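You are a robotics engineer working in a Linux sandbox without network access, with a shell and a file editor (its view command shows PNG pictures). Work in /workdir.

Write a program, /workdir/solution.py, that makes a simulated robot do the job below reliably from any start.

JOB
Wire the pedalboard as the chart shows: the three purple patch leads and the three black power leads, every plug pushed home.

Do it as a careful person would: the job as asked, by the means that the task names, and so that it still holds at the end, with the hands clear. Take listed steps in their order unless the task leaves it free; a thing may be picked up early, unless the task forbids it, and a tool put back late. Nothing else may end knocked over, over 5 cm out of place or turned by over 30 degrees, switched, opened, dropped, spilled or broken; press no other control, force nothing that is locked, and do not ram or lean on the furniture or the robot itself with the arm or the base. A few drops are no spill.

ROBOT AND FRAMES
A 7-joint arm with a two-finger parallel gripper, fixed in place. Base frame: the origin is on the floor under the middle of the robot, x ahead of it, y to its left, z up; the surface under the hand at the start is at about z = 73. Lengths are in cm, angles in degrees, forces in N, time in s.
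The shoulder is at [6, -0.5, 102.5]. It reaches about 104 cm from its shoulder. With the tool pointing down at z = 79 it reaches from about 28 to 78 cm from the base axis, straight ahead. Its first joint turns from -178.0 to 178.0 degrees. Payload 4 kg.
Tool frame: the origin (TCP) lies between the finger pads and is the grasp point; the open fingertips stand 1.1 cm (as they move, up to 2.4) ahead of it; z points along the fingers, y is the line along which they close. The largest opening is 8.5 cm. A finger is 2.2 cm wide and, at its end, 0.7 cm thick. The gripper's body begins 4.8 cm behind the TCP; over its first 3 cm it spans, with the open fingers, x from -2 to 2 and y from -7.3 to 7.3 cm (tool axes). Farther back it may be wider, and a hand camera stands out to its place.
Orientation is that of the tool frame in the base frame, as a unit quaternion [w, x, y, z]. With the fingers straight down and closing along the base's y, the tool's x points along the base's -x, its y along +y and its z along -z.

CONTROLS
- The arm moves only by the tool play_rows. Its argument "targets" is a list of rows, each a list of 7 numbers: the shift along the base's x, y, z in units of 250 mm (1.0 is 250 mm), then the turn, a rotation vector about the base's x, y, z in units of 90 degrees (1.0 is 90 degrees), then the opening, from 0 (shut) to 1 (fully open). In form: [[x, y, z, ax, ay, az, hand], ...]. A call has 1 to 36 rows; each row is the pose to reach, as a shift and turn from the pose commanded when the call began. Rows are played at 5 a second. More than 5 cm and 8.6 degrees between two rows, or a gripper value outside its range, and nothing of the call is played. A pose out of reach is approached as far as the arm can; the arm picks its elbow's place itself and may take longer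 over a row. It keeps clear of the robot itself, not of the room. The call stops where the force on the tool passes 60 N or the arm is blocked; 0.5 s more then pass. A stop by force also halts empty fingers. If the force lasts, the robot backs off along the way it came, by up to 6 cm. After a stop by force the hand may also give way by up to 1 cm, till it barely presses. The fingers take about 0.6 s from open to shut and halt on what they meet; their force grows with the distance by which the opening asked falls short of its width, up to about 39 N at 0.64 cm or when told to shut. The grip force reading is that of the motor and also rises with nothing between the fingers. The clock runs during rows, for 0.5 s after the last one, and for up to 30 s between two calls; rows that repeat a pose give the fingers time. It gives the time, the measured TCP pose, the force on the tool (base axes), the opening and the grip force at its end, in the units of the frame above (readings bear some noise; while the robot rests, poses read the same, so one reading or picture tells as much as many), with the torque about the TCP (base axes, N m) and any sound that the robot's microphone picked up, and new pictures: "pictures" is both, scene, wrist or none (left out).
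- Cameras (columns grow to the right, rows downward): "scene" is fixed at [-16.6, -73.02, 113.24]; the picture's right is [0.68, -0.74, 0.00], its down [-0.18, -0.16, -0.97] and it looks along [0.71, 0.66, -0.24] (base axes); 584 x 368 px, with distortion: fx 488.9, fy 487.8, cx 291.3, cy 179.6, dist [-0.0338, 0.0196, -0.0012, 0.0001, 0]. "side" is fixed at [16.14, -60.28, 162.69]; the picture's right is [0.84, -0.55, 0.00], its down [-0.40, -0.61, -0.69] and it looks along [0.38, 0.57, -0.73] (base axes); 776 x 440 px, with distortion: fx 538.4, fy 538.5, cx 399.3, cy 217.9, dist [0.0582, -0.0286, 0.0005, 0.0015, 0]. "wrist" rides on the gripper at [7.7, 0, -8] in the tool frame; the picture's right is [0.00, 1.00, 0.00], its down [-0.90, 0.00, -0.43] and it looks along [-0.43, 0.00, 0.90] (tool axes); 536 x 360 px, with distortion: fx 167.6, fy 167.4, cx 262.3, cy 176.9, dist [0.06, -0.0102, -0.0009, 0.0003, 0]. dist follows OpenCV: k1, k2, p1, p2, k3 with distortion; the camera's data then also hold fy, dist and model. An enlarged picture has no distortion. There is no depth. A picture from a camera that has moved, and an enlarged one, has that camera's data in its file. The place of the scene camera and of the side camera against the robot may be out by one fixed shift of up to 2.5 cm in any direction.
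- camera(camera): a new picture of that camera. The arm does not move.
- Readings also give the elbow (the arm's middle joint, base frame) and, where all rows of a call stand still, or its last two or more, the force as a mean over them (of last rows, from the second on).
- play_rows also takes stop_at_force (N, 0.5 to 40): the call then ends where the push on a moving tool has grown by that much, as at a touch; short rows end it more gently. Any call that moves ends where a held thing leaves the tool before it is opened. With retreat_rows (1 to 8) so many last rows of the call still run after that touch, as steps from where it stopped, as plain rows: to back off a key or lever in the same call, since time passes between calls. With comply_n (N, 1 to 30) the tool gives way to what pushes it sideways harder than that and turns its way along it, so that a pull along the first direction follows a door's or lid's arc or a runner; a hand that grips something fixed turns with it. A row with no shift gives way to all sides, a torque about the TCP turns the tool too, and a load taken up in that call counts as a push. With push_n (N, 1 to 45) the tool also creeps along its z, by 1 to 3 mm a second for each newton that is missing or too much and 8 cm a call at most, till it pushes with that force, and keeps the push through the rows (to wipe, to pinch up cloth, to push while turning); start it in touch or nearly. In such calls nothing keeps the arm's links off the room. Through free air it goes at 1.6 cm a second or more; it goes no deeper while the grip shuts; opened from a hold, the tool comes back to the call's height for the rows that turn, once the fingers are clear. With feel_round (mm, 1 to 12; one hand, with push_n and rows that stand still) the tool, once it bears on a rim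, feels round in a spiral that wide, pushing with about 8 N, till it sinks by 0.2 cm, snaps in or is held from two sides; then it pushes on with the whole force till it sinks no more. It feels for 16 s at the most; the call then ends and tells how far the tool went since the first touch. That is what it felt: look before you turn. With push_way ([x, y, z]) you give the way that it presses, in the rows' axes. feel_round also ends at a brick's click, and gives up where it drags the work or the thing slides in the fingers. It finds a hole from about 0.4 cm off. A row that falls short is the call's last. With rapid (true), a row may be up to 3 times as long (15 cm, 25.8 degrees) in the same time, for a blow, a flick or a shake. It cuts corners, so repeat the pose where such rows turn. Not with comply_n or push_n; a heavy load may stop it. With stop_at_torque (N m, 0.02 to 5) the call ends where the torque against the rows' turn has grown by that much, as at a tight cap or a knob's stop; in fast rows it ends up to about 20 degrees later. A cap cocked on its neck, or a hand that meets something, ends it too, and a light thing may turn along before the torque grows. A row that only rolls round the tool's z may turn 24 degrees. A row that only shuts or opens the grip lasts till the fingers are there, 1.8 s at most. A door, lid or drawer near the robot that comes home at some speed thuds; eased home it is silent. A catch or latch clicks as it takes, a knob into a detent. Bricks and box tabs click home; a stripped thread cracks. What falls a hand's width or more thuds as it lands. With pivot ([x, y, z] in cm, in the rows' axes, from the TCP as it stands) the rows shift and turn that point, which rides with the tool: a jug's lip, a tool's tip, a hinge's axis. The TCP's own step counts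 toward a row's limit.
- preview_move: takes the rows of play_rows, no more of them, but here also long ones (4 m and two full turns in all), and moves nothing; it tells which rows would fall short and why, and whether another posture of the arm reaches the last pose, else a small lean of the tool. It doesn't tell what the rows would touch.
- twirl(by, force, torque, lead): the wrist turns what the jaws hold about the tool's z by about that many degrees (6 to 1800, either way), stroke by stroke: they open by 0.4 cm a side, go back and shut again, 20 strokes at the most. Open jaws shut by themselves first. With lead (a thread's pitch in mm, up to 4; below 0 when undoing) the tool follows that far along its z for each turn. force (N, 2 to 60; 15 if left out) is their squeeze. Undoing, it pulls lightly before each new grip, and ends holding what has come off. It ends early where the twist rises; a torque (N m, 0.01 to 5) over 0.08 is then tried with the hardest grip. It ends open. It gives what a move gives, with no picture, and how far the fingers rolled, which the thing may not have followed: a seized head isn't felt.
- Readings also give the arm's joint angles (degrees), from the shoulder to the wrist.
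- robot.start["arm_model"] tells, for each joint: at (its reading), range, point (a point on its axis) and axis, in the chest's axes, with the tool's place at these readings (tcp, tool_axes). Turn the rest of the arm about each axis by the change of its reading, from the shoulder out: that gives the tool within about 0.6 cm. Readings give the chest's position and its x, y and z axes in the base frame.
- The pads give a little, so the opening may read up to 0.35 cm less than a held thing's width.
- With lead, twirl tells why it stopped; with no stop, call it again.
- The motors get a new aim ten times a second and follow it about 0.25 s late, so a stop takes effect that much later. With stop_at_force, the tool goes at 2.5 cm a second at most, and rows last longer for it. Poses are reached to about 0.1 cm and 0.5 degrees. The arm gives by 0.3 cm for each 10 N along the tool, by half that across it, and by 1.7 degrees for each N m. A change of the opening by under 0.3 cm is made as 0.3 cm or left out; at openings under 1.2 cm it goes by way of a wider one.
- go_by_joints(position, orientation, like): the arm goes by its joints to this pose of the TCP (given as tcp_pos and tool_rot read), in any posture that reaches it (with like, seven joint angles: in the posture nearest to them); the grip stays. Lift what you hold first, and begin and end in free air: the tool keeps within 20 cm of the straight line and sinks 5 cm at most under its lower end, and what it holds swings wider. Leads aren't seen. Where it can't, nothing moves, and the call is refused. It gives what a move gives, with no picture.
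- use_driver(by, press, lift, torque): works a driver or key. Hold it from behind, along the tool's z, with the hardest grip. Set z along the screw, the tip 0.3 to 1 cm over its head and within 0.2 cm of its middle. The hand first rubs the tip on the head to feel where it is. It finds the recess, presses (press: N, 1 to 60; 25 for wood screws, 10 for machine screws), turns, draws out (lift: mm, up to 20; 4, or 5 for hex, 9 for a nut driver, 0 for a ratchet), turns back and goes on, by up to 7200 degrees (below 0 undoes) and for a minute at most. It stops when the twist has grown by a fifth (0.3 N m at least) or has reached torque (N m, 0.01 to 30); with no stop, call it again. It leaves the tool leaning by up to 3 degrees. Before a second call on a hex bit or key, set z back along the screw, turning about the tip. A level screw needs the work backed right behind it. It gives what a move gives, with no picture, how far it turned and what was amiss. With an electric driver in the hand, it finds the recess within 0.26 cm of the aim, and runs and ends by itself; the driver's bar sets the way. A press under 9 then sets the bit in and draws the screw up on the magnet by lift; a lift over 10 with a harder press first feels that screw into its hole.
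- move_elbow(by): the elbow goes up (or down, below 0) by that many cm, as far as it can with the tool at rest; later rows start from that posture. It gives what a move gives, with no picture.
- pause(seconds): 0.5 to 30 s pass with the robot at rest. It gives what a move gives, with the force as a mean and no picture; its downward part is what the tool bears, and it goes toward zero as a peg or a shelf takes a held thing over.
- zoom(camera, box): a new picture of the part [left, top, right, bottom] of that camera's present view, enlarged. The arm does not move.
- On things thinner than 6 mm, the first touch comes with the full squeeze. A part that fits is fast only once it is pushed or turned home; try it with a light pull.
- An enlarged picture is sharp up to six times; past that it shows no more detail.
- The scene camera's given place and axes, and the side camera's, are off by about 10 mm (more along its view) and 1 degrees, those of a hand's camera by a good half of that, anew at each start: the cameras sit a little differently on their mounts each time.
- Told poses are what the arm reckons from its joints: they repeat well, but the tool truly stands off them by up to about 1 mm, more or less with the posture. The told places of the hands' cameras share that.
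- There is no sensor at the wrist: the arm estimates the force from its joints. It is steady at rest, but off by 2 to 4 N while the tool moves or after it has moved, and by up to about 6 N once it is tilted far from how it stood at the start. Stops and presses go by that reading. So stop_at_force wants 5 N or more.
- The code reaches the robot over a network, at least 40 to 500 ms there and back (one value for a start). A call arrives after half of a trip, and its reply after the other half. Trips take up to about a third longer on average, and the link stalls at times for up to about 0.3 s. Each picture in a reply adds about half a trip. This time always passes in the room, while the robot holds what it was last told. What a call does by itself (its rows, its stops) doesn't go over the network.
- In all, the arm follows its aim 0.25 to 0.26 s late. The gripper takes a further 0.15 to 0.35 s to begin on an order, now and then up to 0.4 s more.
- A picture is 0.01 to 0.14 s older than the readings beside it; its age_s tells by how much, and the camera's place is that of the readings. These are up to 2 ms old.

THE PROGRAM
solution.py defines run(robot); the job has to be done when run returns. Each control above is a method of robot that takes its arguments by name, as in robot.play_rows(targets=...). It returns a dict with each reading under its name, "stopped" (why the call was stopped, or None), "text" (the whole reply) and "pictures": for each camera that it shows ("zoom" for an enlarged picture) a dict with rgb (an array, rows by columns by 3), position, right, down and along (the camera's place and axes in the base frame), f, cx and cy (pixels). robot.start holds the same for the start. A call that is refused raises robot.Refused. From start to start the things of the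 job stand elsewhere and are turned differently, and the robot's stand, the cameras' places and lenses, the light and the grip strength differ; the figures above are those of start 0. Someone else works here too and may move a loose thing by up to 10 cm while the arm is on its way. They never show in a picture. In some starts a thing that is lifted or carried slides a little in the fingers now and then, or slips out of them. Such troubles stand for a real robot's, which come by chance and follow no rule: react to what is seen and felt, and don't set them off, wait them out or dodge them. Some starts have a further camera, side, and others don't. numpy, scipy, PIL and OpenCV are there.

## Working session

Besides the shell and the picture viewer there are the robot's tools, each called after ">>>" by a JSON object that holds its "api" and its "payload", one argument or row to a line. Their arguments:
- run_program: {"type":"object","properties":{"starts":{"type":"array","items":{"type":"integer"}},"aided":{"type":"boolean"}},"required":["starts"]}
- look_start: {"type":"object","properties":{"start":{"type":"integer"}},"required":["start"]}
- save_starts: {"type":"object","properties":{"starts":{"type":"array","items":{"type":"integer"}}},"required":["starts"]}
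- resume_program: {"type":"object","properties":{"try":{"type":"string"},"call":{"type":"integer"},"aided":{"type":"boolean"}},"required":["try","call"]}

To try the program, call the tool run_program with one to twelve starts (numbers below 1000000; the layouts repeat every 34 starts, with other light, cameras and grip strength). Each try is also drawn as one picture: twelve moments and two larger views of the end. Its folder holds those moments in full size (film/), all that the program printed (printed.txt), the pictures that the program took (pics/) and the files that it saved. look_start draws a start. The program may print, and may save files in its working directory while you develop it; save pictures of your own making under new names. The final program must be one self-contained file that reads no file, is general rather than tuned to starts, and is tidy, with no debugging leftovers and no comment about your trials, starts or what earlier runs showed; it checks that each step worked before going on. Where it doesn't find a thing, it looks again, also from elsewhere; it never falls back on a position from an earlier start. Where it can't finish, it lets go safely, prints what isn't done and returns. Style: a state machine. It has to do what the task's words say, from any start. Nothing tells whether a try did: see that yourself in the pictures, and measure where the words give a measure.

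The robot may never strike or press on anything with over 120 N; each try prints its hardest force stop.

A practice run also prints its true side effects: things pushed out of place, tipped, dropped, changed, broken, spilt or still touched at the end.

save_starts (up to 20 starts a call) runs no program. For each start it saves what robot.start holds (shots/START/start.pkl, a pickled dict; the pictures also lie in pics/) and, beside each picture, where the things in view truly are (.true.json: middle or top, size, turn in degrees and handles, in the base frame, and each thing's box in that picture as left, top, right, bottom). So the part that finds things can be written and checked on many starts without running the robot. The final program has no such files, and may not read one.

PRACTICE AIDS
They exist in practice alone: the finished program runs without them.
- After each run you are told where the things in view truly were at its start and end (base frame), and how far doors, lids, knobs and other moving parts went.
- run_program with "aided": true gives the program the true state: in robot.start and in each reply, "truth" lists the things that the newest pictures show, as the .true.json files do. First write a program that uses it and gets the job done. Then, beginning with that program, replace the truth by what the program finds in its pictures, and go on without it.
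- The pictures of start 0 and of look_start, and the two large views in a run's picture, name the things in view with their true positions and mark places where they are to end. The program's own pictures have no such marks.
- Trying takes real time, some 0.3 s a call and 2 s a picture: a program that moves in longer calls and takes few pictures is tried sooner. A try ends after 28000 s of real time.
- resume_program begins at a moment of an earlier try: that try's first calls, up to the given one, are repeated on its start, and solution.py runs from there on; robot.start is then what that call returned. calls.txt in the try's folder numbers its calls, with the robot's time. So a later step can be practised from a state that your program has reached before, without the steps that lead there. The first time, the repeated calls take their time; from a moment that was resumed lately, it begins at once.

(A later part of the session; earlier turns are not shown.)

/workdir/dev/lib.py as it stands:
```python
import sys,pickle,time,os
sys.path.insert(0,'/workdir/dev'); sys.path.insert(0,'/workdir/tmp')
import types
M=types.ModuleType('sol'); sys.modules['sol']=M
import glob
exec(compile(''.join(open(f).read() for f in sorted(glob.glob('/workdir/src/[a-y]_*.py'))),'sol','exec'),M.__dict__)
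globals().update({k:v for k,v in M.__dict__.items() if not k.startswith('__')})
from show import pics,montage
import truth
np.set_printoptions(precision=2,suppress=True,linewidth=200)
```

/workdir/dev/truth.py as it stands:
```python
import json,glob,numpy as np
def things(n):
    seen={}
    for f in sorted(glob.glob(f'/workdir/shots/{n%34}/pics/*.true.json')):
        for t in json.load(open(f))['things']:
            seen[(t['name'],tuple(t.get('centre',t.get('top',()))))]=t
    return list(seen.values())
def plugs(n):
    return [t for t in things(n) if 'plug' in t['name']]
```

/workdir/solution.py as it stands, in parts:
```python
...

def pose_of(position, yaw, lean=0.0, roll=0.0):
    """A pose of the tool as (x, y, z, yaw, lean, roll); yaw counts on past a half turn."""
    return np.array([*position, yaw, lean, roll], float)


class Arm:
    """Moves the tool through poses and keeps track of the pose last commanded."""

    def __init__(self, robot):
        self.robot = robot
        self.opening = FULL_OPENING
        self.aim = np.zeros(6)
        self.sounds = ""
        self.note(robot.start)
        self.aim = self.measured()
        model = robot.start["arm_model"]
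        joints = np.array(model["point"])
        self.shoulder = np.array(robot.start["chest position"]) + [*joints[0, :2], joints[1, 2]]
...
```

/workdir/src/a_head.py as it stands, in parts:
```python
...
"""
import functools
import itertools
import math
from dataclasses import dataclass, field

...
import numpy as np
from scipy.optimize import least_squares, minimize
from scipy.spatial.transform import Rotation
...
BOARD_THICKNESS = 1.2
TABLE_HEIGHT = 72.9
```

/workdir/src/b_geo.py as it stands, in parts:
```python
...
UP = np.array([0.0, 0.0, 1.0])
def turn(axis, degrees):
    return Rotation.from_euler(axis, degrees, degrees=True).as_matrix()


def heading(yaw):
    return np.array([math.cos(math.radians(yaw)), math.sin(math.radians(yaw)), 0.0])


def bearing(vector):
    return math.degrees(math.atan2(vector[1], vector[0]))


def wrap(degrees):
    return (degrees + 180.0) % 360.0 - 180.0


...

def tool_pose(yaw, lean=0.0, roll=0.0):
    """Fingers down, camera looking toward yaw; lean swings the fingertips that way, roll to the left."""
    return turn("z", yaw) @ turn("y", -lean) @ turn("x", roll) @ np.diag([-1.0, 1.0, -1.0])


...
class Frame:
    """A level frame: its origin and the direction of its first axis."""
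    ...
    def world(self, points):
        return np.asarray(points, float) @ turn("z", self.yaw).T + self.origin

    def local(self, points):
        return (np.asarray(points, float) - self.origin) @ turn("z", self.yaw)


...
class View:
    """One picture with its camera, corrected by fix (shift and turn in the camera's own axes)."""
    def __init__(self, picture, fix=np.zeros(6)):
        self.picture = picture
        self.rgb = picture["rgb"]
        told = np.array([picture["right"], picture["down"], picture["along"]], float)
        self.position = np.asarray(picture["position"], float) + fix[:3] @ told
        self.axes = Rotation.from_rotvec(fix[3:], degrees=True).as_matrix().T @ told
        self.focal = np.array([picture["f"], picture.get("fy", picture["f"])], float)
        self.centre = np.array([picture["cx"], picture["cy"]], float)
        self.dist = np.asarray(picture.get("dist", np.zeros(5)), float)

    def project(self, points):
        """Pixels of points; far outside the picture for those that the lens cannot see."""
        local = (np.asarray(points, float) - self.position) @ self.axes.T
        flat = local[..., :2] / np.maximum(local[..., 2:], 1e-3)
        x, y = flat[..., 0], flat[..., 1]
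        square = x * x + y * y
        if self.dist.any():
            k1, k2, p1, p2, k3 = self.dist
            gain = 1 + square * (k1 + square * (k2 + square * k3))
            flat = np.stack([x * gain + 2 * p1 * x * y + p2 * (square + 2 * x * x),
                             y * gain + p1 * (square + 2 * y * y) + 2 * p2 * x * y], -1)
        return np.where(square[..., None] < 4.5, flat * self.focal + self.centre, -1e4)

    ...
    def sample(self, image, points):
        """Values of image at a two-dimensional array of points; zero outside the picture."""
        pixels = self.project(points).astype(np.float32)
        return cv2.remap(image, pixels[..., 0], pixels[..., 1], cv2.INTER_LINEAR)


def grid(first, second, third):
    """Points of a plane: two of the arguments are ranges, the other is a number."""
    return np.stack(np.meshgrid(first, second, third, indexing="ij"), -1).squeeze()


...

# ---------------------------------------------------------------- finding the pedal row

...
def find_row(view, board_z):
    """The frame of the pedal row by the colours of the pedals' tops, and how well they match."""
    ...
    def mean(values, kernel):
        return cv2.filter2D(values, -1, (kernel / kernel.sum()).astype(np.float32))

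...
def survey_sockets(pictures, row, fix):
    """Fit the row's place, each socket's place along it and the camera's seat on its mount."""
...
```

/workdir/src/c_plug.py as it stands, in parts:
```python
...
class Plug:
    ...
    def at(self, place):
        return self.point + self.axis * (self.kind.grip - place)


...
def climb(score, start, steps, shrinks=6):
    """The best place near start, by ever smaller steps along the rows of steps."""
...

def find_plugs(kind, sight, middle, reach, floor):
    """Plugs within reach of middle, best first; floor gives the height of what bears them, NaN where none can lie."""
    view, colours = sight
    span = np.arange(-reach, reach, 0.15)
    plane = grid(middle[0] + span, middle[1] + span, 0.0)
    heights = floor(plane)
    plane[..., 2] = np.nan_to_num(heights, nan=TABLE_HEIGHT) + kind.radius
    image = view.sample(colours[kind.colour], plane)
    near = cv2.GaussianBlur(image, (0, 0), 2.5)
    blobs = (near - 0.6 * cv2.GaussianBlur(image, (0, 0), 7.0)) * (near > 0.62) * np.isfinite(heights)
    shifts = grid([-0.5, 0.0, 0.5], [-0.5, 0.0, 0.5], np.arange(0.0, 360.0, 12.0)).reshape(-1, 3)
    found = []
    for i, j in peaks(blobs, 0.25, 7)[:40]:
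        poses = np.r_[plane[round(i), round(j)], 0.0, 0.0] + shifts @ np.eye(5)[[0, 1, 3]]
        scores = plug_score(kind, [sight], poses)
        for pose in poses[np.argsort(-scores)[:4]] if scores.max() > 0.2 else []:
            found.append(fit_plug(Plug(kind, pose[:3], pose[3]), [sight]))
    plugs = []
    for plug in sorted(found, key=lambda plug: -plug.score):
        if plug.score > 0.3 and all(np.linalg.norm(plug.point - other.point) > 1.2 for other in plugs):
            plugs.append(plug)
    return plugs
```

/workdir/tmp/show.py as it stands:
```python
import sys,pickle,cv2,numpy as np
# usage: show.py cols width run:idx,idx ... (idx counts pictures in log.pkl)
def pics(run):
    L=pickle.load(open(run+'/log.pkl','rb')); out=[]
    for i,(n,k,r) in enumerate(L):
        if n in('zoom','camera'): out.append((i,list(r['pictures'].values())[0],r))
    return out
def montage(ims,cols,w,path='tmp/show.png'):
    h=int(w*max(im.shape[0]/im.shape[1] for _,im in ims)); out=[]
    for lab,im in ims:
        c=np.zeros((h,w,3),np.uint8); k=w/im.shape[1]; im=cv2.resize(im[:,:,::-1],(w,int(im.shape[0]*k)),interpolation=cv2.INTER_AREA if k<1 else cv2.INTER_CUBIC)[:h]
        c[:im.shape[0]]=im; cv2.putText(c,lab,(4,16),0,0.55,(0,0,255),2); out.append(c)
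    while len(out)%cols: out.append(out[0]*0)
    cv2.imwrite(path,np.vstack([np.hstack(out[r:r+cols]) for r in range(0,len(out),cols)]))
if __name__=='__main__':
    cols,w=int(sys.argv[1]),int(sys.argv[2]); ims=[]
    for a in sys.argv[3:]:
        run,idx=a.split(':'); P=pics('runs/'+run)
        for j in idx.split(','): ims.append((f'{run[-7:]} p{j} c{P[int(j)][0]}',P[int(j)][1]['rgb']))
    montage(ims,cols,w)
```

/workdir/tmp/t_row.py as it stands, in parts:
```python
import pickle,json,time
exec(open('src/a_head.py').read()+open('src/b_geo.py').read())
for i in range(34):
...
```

```bash
cd /workdir && cat > tmp/t_chart.py <<'E'
import sys; sys.path.insert(0,'dev')
from lib import *
ims=[]
for n in (18,21,29):
    P=pics(f'runs/011_start{n}')
    row,sc=find_row(View(P[1][1]),74.1)
    fix,row,sides,e,cnt=survey_sockets([p[1] for p in P[2:7]],row,np.zeros(6))
    v=View(P[11][1],fix)
    top=v.sample(v.rgb,row.world(grid(np.arange(45,10,-.15),np.arange(35,-40,-.15),-1.2)))
    ims.append((str(n),top))
    st=pickle.load(open(f'runs/011_start{n}/log.pkl','rb'))[0][2]
    ims.append(('scene',st['pictures']['scene']['rgb']))
montage(ims,2,500)
E
python3 tmp/t_chart.py
```

```text
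(no output)
```

View /workdir/tmp/show.png

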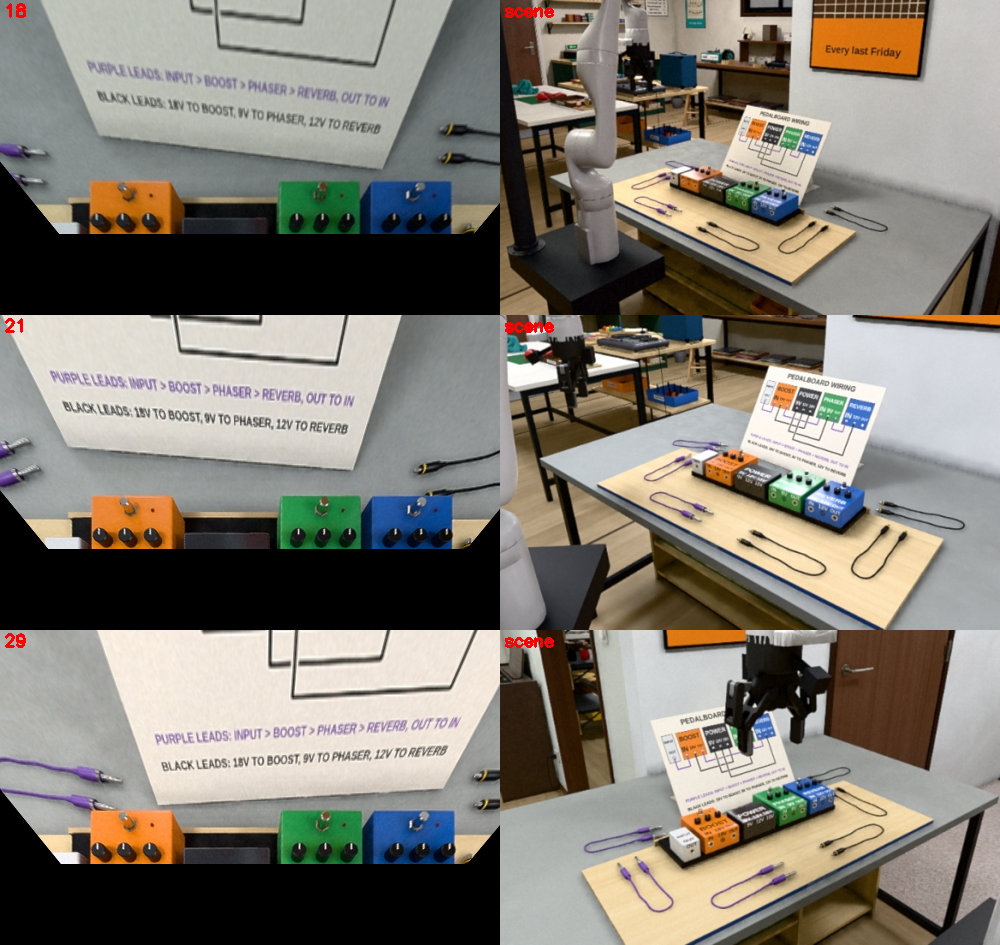

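```bash
cd /workdir && cut -c1-170 runs/009_start0/printed.txt | head -70; echo; cut -c1-170 runs/010_start0/printed.txt | head -30
```

```text
(0, 0, 0) tip [ 0.97 -0.04 -0.04] F [-24.9, -0.2, 9.1] snap None 1.12 lean -1.3
0 39.0 [45.0, -4.29, 80.3] F [-1.5, 1.5, -1.2] w 1.12 38.5 None ['mean force: [-1.73, 1.47, -1.13]']
-0.4 40.6 [44.97, -4.28, 80.31] F [3.6, 1.0, -2.8] w 1.12 38.8 None ['mean force: [3.57, 0.88, -2.78]']
-0.8 42.2 [44.16, -4.28, 80.32] F [0.3, -1.7, 2.1] w 1.12 38.9 None ['mean force: [5.21, -0.09, -0.47]', 'heard: pop']
-1.2 43.8 [43.89, -4.28, 80.3] F [1.2, -0.5, -0.5] w 1.12 38.6 None ['mean force: [1.15, -0.66, -0.36]']
    out [1.1, 0.8, -0.9] None 1.12 [0.02 0.01 0.02]
(0.15, 0, 0) tip [ 0.98 -0.03 -0.02] F [-21.9, -3.0, 7.5] snap None 1.12 lean -1.3
    out [0.4, -0.6, 0.0] pop 1.12 [0.04 0.03 0.01]
(0, 0.15, 0) tip [ 1.07 -0.04 -0.02] F [-20.9, 0.8, 5.5] snap None 1.12 lean -1.3
    out [1.1, 2.1, 0.5] pop 1.12 [ 0.06 -0.01  0.04]
(0, -0.15, 0) tip [ 1.04 -0.04 -0.03] F [-21.7, 0.1, 11.3] snap None 1.12 lean -1.1
    out [0.8, -0.3, 0.3] pop 1.12 [ 0.04  0.02 -0.03]
(-0.28, 0, 0) tip [ 1.09 -0.03 -0.03] F [-20.5, 2.6, 7.2] snap None 1.12 lean -1.3
    out [-0.7, -0.3, 0.0] pop 1.12 [0.04 0.05 0.04]
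(0, 0.28, 0) tip [ 1.07 -0.03  0.  ] F [-19.4, -1.4, -0.2] snap None 1.12 lean -1.3
    out [0.3, -0.6, 0.1] pop 1.12 [ 0.04 -0.05  0.01]
(0, -0.28, 0) tip [ 1.87 -0.3  -0.07] F [-11.2, -3.4, 6.3] None None 1.12 lean -0.1
    out [1.3, 1.1, -0.2] None 1.12 [0.02 0.01 0.01]
(0, 0, 6) tip [ 1.67 -0.3  -0.03] F [-9.9, -3.2, 2.2] None None 1.12 lean 5.7
    out [-0.3, -1.0, 1.0] None 1.12 [0.01 0.03 0.  ]
(0, 0, -6) tip [ 1.79 -0.3  -0.06] F [-7.0, -3.1, 3.5] None None 1.12 lean -6.7
    out [0.6, -0.3, 1.2] None 1.12 [0.01 0.01 0.01]
(0, 0, 12) tip [ 1.62 -0.26 -0.04] F [-12.4, -3.0, 2.7] None None 1.12 lean 11.6
    out [1.6, -1.1, -0.5] None 1.12 [ 0.02 -0.03  0.01]
(0, 0, -12) tip [ 1.66 -0.29 -0.08] F [-10.1, -2.3, 1.4] None None 1.12 lean -12.7
    out [2.7, 0.8, 1.3] None 1.12 [ 0.05  0.07 -0.02]
(0, 0, 0) tip [ 3.4  -0.31 -0.1 ] F [-13.3, -4.0, 5.2] snap None 1.29 lean -0.9
0 168.1 [45.64, 14.19, 80.25] F [8.2, -2.3, -2.6] w 1.29 39.1 None ['mean force: [8.19, -2.24, -2.58]']
-0.4 169.6 [45.55, 14.2, 80.24] F [12.5, -2.4, -4.5] w 1.29 38.9 None ['mean force: [12.59, -2.34, -4.45]']
-0.8 171.2 [45.14, 14.21, 80.27] F [10.1, -3.5, -6.1] w 1.29 38.7 None ['mean force: [10.42, -3.43, -6.1]']
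-1.2 172.8 [44.79, 14.14, 80.3] F [12.2, -4.2, -5.3] w 1.29 38.8 None ['mean force: [12.27, -4.15, -5.21]']
    out [14.7, -7.4, -3.9] None 1.33 [ 1.   -0.4   0.03]
(0.15, 0, 0) tip [ 3.31  0.58 -0.17] F [-15.8, 4.5, 3.0] None None 1.29 lean -1.0
    out [1.1, 1.3, 2.1] pop 1.29 [ 0.04  0.   -0.02]
(0, 0.15, 0) tip [ 3.56  0.04 -0.08] F [-10.7, 1.7, -0.7] None None 1.29 lean -0.9
    out [2.0, 1.2, -1.8] None 1.29 [ 0.03 -0.03  0.01]
(0, -0.15, 0) tip [ 3.55 -0.05 -0.24] F [-11.4, 0.0, 3.5] None None 1.29 lean -0.5
    out [0.6, -0.4, -0.8] None 1.29 [0.05 0.   0.04]
(-0.28, 0, 0) tip [ 3.59 -0.38 -0.07] F [-11.2, -0.3, 3.8] None None 1.29 lean -0.5
    out [0.4, 0.7, -0.8] None 1.29 [ 0.02 -0.04 -0.02]
(0, 0.28, 0) tip [ 3.59 -0.1   0.28] F [-12.5, 0.3, 3.1] None None 1.29 lean -0.5
    out [0.5, -0.8, -0.8] None 1.29 [ 0.04 -0.05  0.01]
(0, -0.28, 0) tip [ 3.61 -0.11 -0.33] F [-11.7, -0.2, 2.9] None None 1.29 lean -0.6
    out [0.4, 1.2, -0.7] None 1.29 [ 0.07 -0.04  0.01]
(0, 0, 6) tip [ 3.61 -0.13 -0.04] F [-11.9, -2.1, 2.2] None None 1.29 lean 5.6
    out [1.9, -0.3, -0.3] None 1.29 [ 0.   -0.06  0.04]
(0, 0, -6) tip [ 3.56 -0.09 -0.1 ] F [-12.7, 0.5, 4.1] None None 1.29 lean -6.7
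    out [0.6, 0.9, -1.0] None 1.29 [ 0.04 -0.02 -0.  ]
(0, 0, 12) tip [ 3.62 -0.18 -0.04] F [-14.1, -0.8, 3.2] None None 1.29 lean 11.8
    out [-0.1, -0.3, -1.5] None 1.29 [ 0.   -0.06  0.03]
(0, 0, -12) tip [ 3.6  -0.15 -0.06] F [-11.0, 0.3, 3.5] None None 1.29 lean -12.7
    out [0.3, 1.4, -0.8] None 1.29 [ 0.09 -0.07 -0.02]

0.0 [-0.04 -0.07 -0.84] [1.0, -0.61, -0.54] 
0.2 [-0.01 -0.05 -0.86] [-4.59, -1.34, 0.69] 
0.4 [ 0.   -0.03 -0.88] [-6.46, -1.64, -0.47] 
0.6 [ 0.01 -0.02 -0.92] [-8.68, -1.04, 1.59] 
0.8 [ 0.02 -0.02 -0.93] [-10.76, -1.13, 1.57] 
1.0 [ 0.03 -0.02 -0.93] [-14.19, -0.93, 3.12] 
1.2 [ 0.03 -0.   -0.95] [-16.24, -1.04, 3.7] 
1.4 [ 0.07 -0.03 -0.96] [-18.42, -1.11, 4.32] 
1.6 [ 0.08 -0.03 -0.98] [-23.26, -1.12, 6.2] 
1.8 [ 0.09 -0.03 -1.02] [-25.58, -0.97, 6.48] 
2.0 [ 0.36 -0.03 -1.16] [-24.32, -0.97, 3.43] 
0.0 [ 0.02  0.01 -0.77] [0.26, 0.7, -0.26] 
0.4 [ 0.35 -0.02 -0.83] [-2.32, -0.34, -0.36] 
0.8 [ 0.36 -0.02 -0.89] [-7.6, -0.46, -0.07] 
1.2 [ 0.37 -0.01 -0.95] [-12.87, -0.52, 2.2] 
1.6 [ 0.37 -0.02 -0.99] [-19.14, -0.36, 3.92] 
2.0 [ 0.38 -0.01 -1.01] [-23.72, -0.34, 5.32] 
2.4 [ 1.5  -0.2  -1.21] [-14.64, -1.62, -0.91] 
```

```bash
cd /workdir && python3 - <<'E'
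import re
s=open('src/b_geo.py').read()
s=s.replace('''def tool_pose(yaw, lean=0.0, roll=0.0):
    """Fingers down, camera looking toward yaw; lean swings the fingertips that way, roll to the left."""
    return turn("z", yaw) @ turn("y", -lean) @ turn("x", roll) @ np.diag([-1.0, 1.0, -1.0])
''','''def pose_of(position, yaw, lean=0.0, roll=0.0):
    """A pose of the hand: the camera looks toward yaw, lean swings the fingertips that way, roll to the left."""
    return np.array([*position, yaw, lean, roll], float)


def hand_axes(pose):
    """The hand's own axes: ahead (away from the camera), left, and up from the fingertips."""
    return Rotation.from_euler("ZYX", [pose[3], -pose[4], pose[5]], degrees=True).as_matrix()


def from_hand(pose, points):
    return np.asarray(points, float) @ hand_axes(pose).T + pose[:3]


def box_distance(points, low, high):
    return np.maximum(np.subtract(low, points), np.subtract(points, high)).max(-1)
''')
s=s.replace('''    def project(self, points):''','''    def in_hand(self, pose):
        """The same view in the axes of a hand at that pose."""
        view = copy.copy(self)
        view.position, view.axes = (self.position - pose[:3]) @ hand_axes(pose), self.axes @ hand_axes(pose)
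        return view

    def project(self, points):''')
s=s.replace("        self.picture = picture\n","")
# climb moves here
c=open('src/c_plug.py').read()
m=re.search(r'def climb.*?\n\n\n',c,re.S); c=c.replace(m.group(0),'')
s=s.replace('# ---------------------------------------------------------------- finding the pedal row',m.group(0)+'# ---------------------------------------------------------------- finding the pedal row')
s+='''
def find_chart(view, row):
    """The frame at the middle of the chart's foot, by its white edges against the table."""
    white = cv2.GaussianBlur(view.rgb.min(2).astype(np.float32), (0, 0), 1.5)
    half = CHART_WIDTH / 2
    inside, outside = (np.array([(CHART_SLOPE * h, b, h) for h, b in
                                 [(gap, b) for b in np.linspace(2 - half, half - 2, 10)]
                                 + [(h, side * (half - gap)) for h in np.linspace(1, 9, 5) for side in (-1, 1)]])
                       for gap in (0.8, -0.8))

    def score(poses):
        turns = Rotation.from_euler("z", poses[:, 2:], degrees=True).as_matrix().transpose(0, 2, 1)
        feet = np.c_[poses[:, :2], np.full(len(poses), -BOARD_THICKNESS)][:, None]
        bright, dim = (view.sample(white, row.world(points @ turns + feet)) for points in (inside, outside))
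        return (np.clip(bright / (dim + 1) - 1, -0.25, 0.25) * (dim > 0)).mean(1) / 0.25

    poses = grid(np.arange(15.0, 36.0), np.arange(-22.0, 18.0), np.arange(-21.0, 22.0, 3.0)).reshape(-1, 3)
    pose, quality = climb(score, poses[np.argmax(score(poses))], np.diag([0.5, 0.5, 1.5]), 2)
    return Frame(row.world([*pose[:2], -BOARD_THICKNESS]), row.yaw + pose[2]) if quality > 0.5 else None


'''
open('src/b_geo.py','w').write(s)
c=c.replace('''    plugs = []
    for plug in sorted(found, key=lambda plug: -plug.score):
        if plug.score > 0.3 and all(np.linalg.norm(plug.point - other.point) > 1.2 for other in plugs):
            plugs.append(plug)
    return plugs
''','''    plugs = []
    for plug in sorted(found, key=lambda plug: -plug.score):
        if shows(plug, sight) and all(np.linalg.norm(plug.point - other.point) > 1.2 for other in plugs):
            plugs.append(plug)
    return plugs
''')
c=c.replace('''def find_plugs(''','''def shows(plug, sight):
    """Whether the match is good enough to be a plug; a black one must show its yellow ring."""
    view, colours = sight
    if plug.kind.ring is not None:
        ring = plug.at(plug.kind.ring) + plug.kind.radius * UP
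        along = view.sample(colours["yellow"], ring + np.linspace(-0.3, 0.3, 7)[None, :, None] * plug.axis)
        if along.max() < 0.15:
            return False
    return plug.score > 0.4


def find_plugs(''')
open('src/c_plug.py','w').write(c)
h=open('src/a_head.py').read()
h=h.replace('import functools','import copy\nimport functools').replace('import dataclass, field','import dataclass').replace('least_squares, minimize','least_squares')
h=h.replace('TABLE_HEIGHT = 72.9\n','''TABLE_HEIGHT = 72.9
BOARD_CORNERS = (-20.0, -44.6), (14.0, 40.5)
PEDAL_CORNERS = (-0.6, -26.8), (12.6, 21.8)
KNOB_CORNERS = (5.0, -26.0, 0.0), (11.8, 15.4, 8.7)
CHART_WIDTH, CHART_HEIGHT, CHART_SLOPE = 42.0, 30.0, 0.4
''')
open('src/a_head.py','w').write(h)
E
cat > src/d_arm.py <<'E'
# ---------------------------------------------------------------- the arm

FULL_OPENING = 8.5
FINGERTIP = 2.4
CAMERA_SEAT = np.array([-7.7, 0.0, 8.0])
TOOL_IN_HAND = np.diag([-1.0, 1.0, -1.0])


def fingertips(opening):
    return np.array([(x, side * (opening / 2 + y), -FINGERTIP) for x in (-1.1, 1.1) for y in (0, 0.7) for side in (-1, 1)])


def hand_outline(opening):
    """Points on the outside of fingers, body, wrist and camera, in the hand's axes."""
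    fingers = [(x * depth, side * (opening / 2 + width), z) for x in (-1, 0, 1) for side in (-1, 1)
               for z, depth, width in ((-1.0, 1.1, 1.3), (1.4, 1.3, 1.8), (3.0, 1.8, 2.6), (4.8, 2.0, 3.1))]
    body = [4.5 * heading(angle) + z * UP for angle in range(0, 360, 45) for z in (8, 13, 19, 26)]
    camera = CAMERA_SEAT + grid([-2.5, 2.5], [-2.5, 2.5], [-1.2, 4.0]).reshape(-1, 3)
    return np.vstack([fingertips(opening), fingers, body, camera])


class Arm:
    """Moves the hand through poses and keeps track of the pose last commanded."""

    def __init__(self, robot):
        self.robot = robot
        self.opening = FULL_OPENING
        self.aim = np.zeros(6)
        self.sounds = ""
        self.note(robot.start)
        self.aim = self.pose
        model = robot.start["arm_model"]
        joints = np.array(model["point"])
        self.shoulder = np.array(robot.start["chest position"]) + [*joints[0, :2], joints[1, 2]]
        self.upper_arm, self.forearm, self.hand_length = np.linalg.norm(
            np.diff([joints[1], joints[3], joints[5], model["tcp"]], axis=0), axis=1)

    def note(self, reply):
        axes = Rotation.from_quat(np.roll(reply["tool_rot"], -1)).as_matrix() @ TOOL_IN_HAND
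        yaw, pitch, roll = Rotation.from_matrix(axes).as_euler("ZYX", degrees=True)
        self.pose = pose_of(reply["tcp_pos"], self.aim[3] + wrap(yaw - self.aim[3]), -pitch, roll)
        self.force = np.array(reply.get("mean force", reply["force"]), float)
        self.joints = reply["joint angles"]
        self.width = reply["grip_width"]
        self.sounds += f" {reply.get('heard') or ''}"

    def azimuth(self, point):
        return bearing(point[:3] - self.shoulder)

    def unwound(self, yaw, point):
        """That yaw, counted the way the last joint gets there."""
        return self.azimuth(point) + wrap(yaw - self.azimuth(point))

    def reaches(self, pose, spare=0.0):
        down = -hand_axes(pose)[:, 2]
        wrist = pose[:3] - down * self.hand_length - self.shoulder
        distance, span = np.linalg.norm(wrist), self.upper_arm + self.forearm
        if not 0.345 * span < distance < 0.98 * span - spare or not -140 < pose[3] - bearing(wrist) < 168:
            return False
        rise = math.asin(wrist[2] / distance) - math.acos(
            (distance ** 2 + self.forearm ** 2 - self.upper_arm ** 2) / (2 * distance * self.forearm))
        bend = math.degrees(math.acos(down @ (math.cos(rise) * heading(bearing(wrist)) + math.sin(rise) * UP)))
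        return 10 < bend < 112 - 2 * spare

    def within_reach(self, pose):
        """The pose, tilted toward the shoulder as far as is needed to reach it."""
        outward = heading(self.azimuth(pose) - pose[3])
        for tilt in range(60):
            tilted = pose + np.r_[0, 0, 0, 0, tilt * outward[:2]]
            if self.reaches(tilted, spare=3.0):
                return tilted
        return pose

    def play(self, poses, **options):
        """Play one row for each pose; True if the arm got through all of them."""
        for first in range(0, len(poses), 36):
            part, start = poses[first:first + 36], hand_axes(self.aim)
            turns = Rotation.from_matrix([hand_axes(p) @ start.T for p in part]).as_rotvec(degrees=True)
            rows = [[*map(float, (p[:3] - self.aim[:3]) / 25), *map(float, t / 90), self.opening / FULL_OPENING]
                    for p, t in zip(part, turns)]
            reply = self.robot.play_rows(targets=rows, **options)
            short = bool(reply["stopped"]) or "out of reach" in reply["text"]
            self.aim = part[-1].copy()
            self.note(reply)
            if short:
                self.aim = self.pose
                return False
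        return True

    def move(self, *stops, step=4.0, **options):
        """Go through the stops in straight lines, step cm a row at most, starting and ending gently."""
        stops = np.array([self.aim, *stops])
        changes = np.diff(stops, axis=0)
        marks = np.r_[0, np.cumsum(1e-6 + np.maximum(np.linalg.norm(changes[:, :3], axis=1) / step,
                                                     np.abs(changes[:, 3:]).sum(1) / 7.0))]
        ease = min(4, math.ceil(marks[-1]))
        speeds = np.convolve(np.ones(math.ceil(marks[-1])), np.ones(ease))
        times = np.cumsum(speeds) / speeds.sum() * marks[-1]
        poses = np.array([np.interp(times, marks, values) for values in stops.T]).T
        done = self.play([*poses, poses[-1]], **options)
        self.aim = self.pose
        return done

    def shifted(self, shift):
        return self.aim + np.r_[shift, 0.0, 0.0, 0.0]

    def set_opening(self, opening):
        self.opening = opening
        self.play([self.aim] * 4)

    def take_posture(self, pose):
        """Go to pose with the wrist turned over, where its last joint has room both ways."""
        side = self.azimuth(pose)
        like = [side - 15, 15, -20, 85, -165, -80, pose[3] - side - 15]
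        quaternion = np.roll(Rotation.from_matrix(hand_axes(pose) @ TOOL_IN_HAND).as_quat(), 1)
        try:
            reply = self.robot.go_by_joints(position=pose[:3].tolist(), orientation=quaternion.tolist(),
                                            like=[float(angle) for angle in like])
        except self.robot.Refused:
            return False
        self.aim = pose
        self.note(reply)
        self.aim = self.pose
        return self.joints[5] < 0

    def raise_elbow(self):
        if abs(self.joints[2]) > 35:
            with contextlib.suppress(self.robot.Refused):
                self.note(self.robot.move_elbow(by=10))

    def picture(self, box=None):
        if box is None:
            return self.robot.camera(camera="wrist")["pictures"]["wrist"]
        return self.robot.zoom(camera="wrist", box=[int(round(x)) for x in box])["pictures"]["zoom"]


E
sed -i 's/^import copy$/import contextlib\nimport copy/' src/a_head.py
cat > tmp/t_chart.py <<'E'
import sys; sys.path.insert(0,'dev')
from lib import *
ims=[]
for n in (18,21,29):
    P=pics(f'runs/011_start{n}')
    row,sc=find_row(View(P[1][1]),74.1)
    fix,row,sides,e,cnt=survey_sockets([p[1] for p in P[2:7]],row,np.zeros(6))
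    v=View(P[11][1],fix); t=time.time()
    c=find_chart(v,row); print(n,c and (row.local(c.origin),c.yaw-row.yaw),time.time()-t)
    im=v.rgb.copy()
    pts=v.project(c.world([(0.4*h,b,h) for h,b in ((20,21),(0,21),(0,-21),(20,-21))]))
    cv2.polylines(im,[pts.astype(np.int32)],False,(255,0,0),1); ims.append((str(n),im))
montage(ims,3,400)
E
python3 tmp/t_chart.py; python3 tmp/t_plug.py | cut -c1-200 | grep -v free | head -12
```

```text
18 (array([23. , -1. , -1.2]), np.float64(-6.0)) 0.06806492805480957
21 (array([24. ,  3.5, -1.2]), np.float64(-4.5)) 0.06512689590454102
29 (array([ 20. , -10. ,  -1.2]), np.float64(3.0)) 0.05183744430541992
18 7 0.2s p 0.87 (0.04 -0.01 0.00 y-1) | p 0.79 (0.00 -0.03 0.00 y-0) | p 0.68 (-0.07 0.07 0.00 y2) | p 0.66 (-0.13 0.04 0.00 y1)
18 8 0.1s p 0.75 (-0.03 -0.02 0.00 y0) | p 0.72 (0.03 -0.00 0.00 y1)
18 9 0.1s b 0.79 X[  9. -34.] | b 0.77 X[  8. -38.]
18 10 0.2s b 0.77 (-0.15 -0.04 -0.10 y0) | b 0.77 (-0.09 -0.03 -0.10 y-1) | b 0.66 X[  8. -34.] | b 0.61 X[  8. -38.]
18 12 0.1s b 0.70 (-0.02 -0.00 -0.10 y-1) | b 0.53 (-0.07 -0.04 -0.10 y7)
18 13 0.1s b 0.85 (-0.02 0.04 -0.10 y-0) | b 0.74 (-0.08 0.01 -0.10 y0)
18 14 0.1s p 0.97 (0.08 -0.02 0.00 y-1) | p 0.94 (0.04 -0.01 0.00 y0)
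18 15 0.1s p 0.92 (0.10 0.01 0.00 y-0) | p 0.89 (0.06 0.03 0.00 y1)
21 7 0.2s p 0.92 (-0.09 0.11 0.00 y-1) | p 0.85 (-0.04 0.04 0.00 y-1) | p 0.70 (0.17 -0.01 0.00 y0) | p 0.69 (0.21 -0.08 0.00 y0)
21 8 0.2s p 0.80 (0.28 -0.06 0.00 y-0) | p 0.79 (0.23 -0.03 0.00 y-0) | p 0.45 (0.11 0.20 0.00 y1) | p 0.42 (0.23 0.23 0.00 y1)
21 9 0.1s b 0.76 X[  9. -38.] | b 0.75 X[  9. -33.] | b 0.53 (-0.42 -0.01 -0.10 y0) | b 0.47 (-0.36 -0.06 -0.10 y-0)
21 10 0.2s b 0.64 X[  9. -33.] | b 0.61 X[  9. -38.] | b 0.45 (-0.48 -0.15 -0.10 y-4)
```

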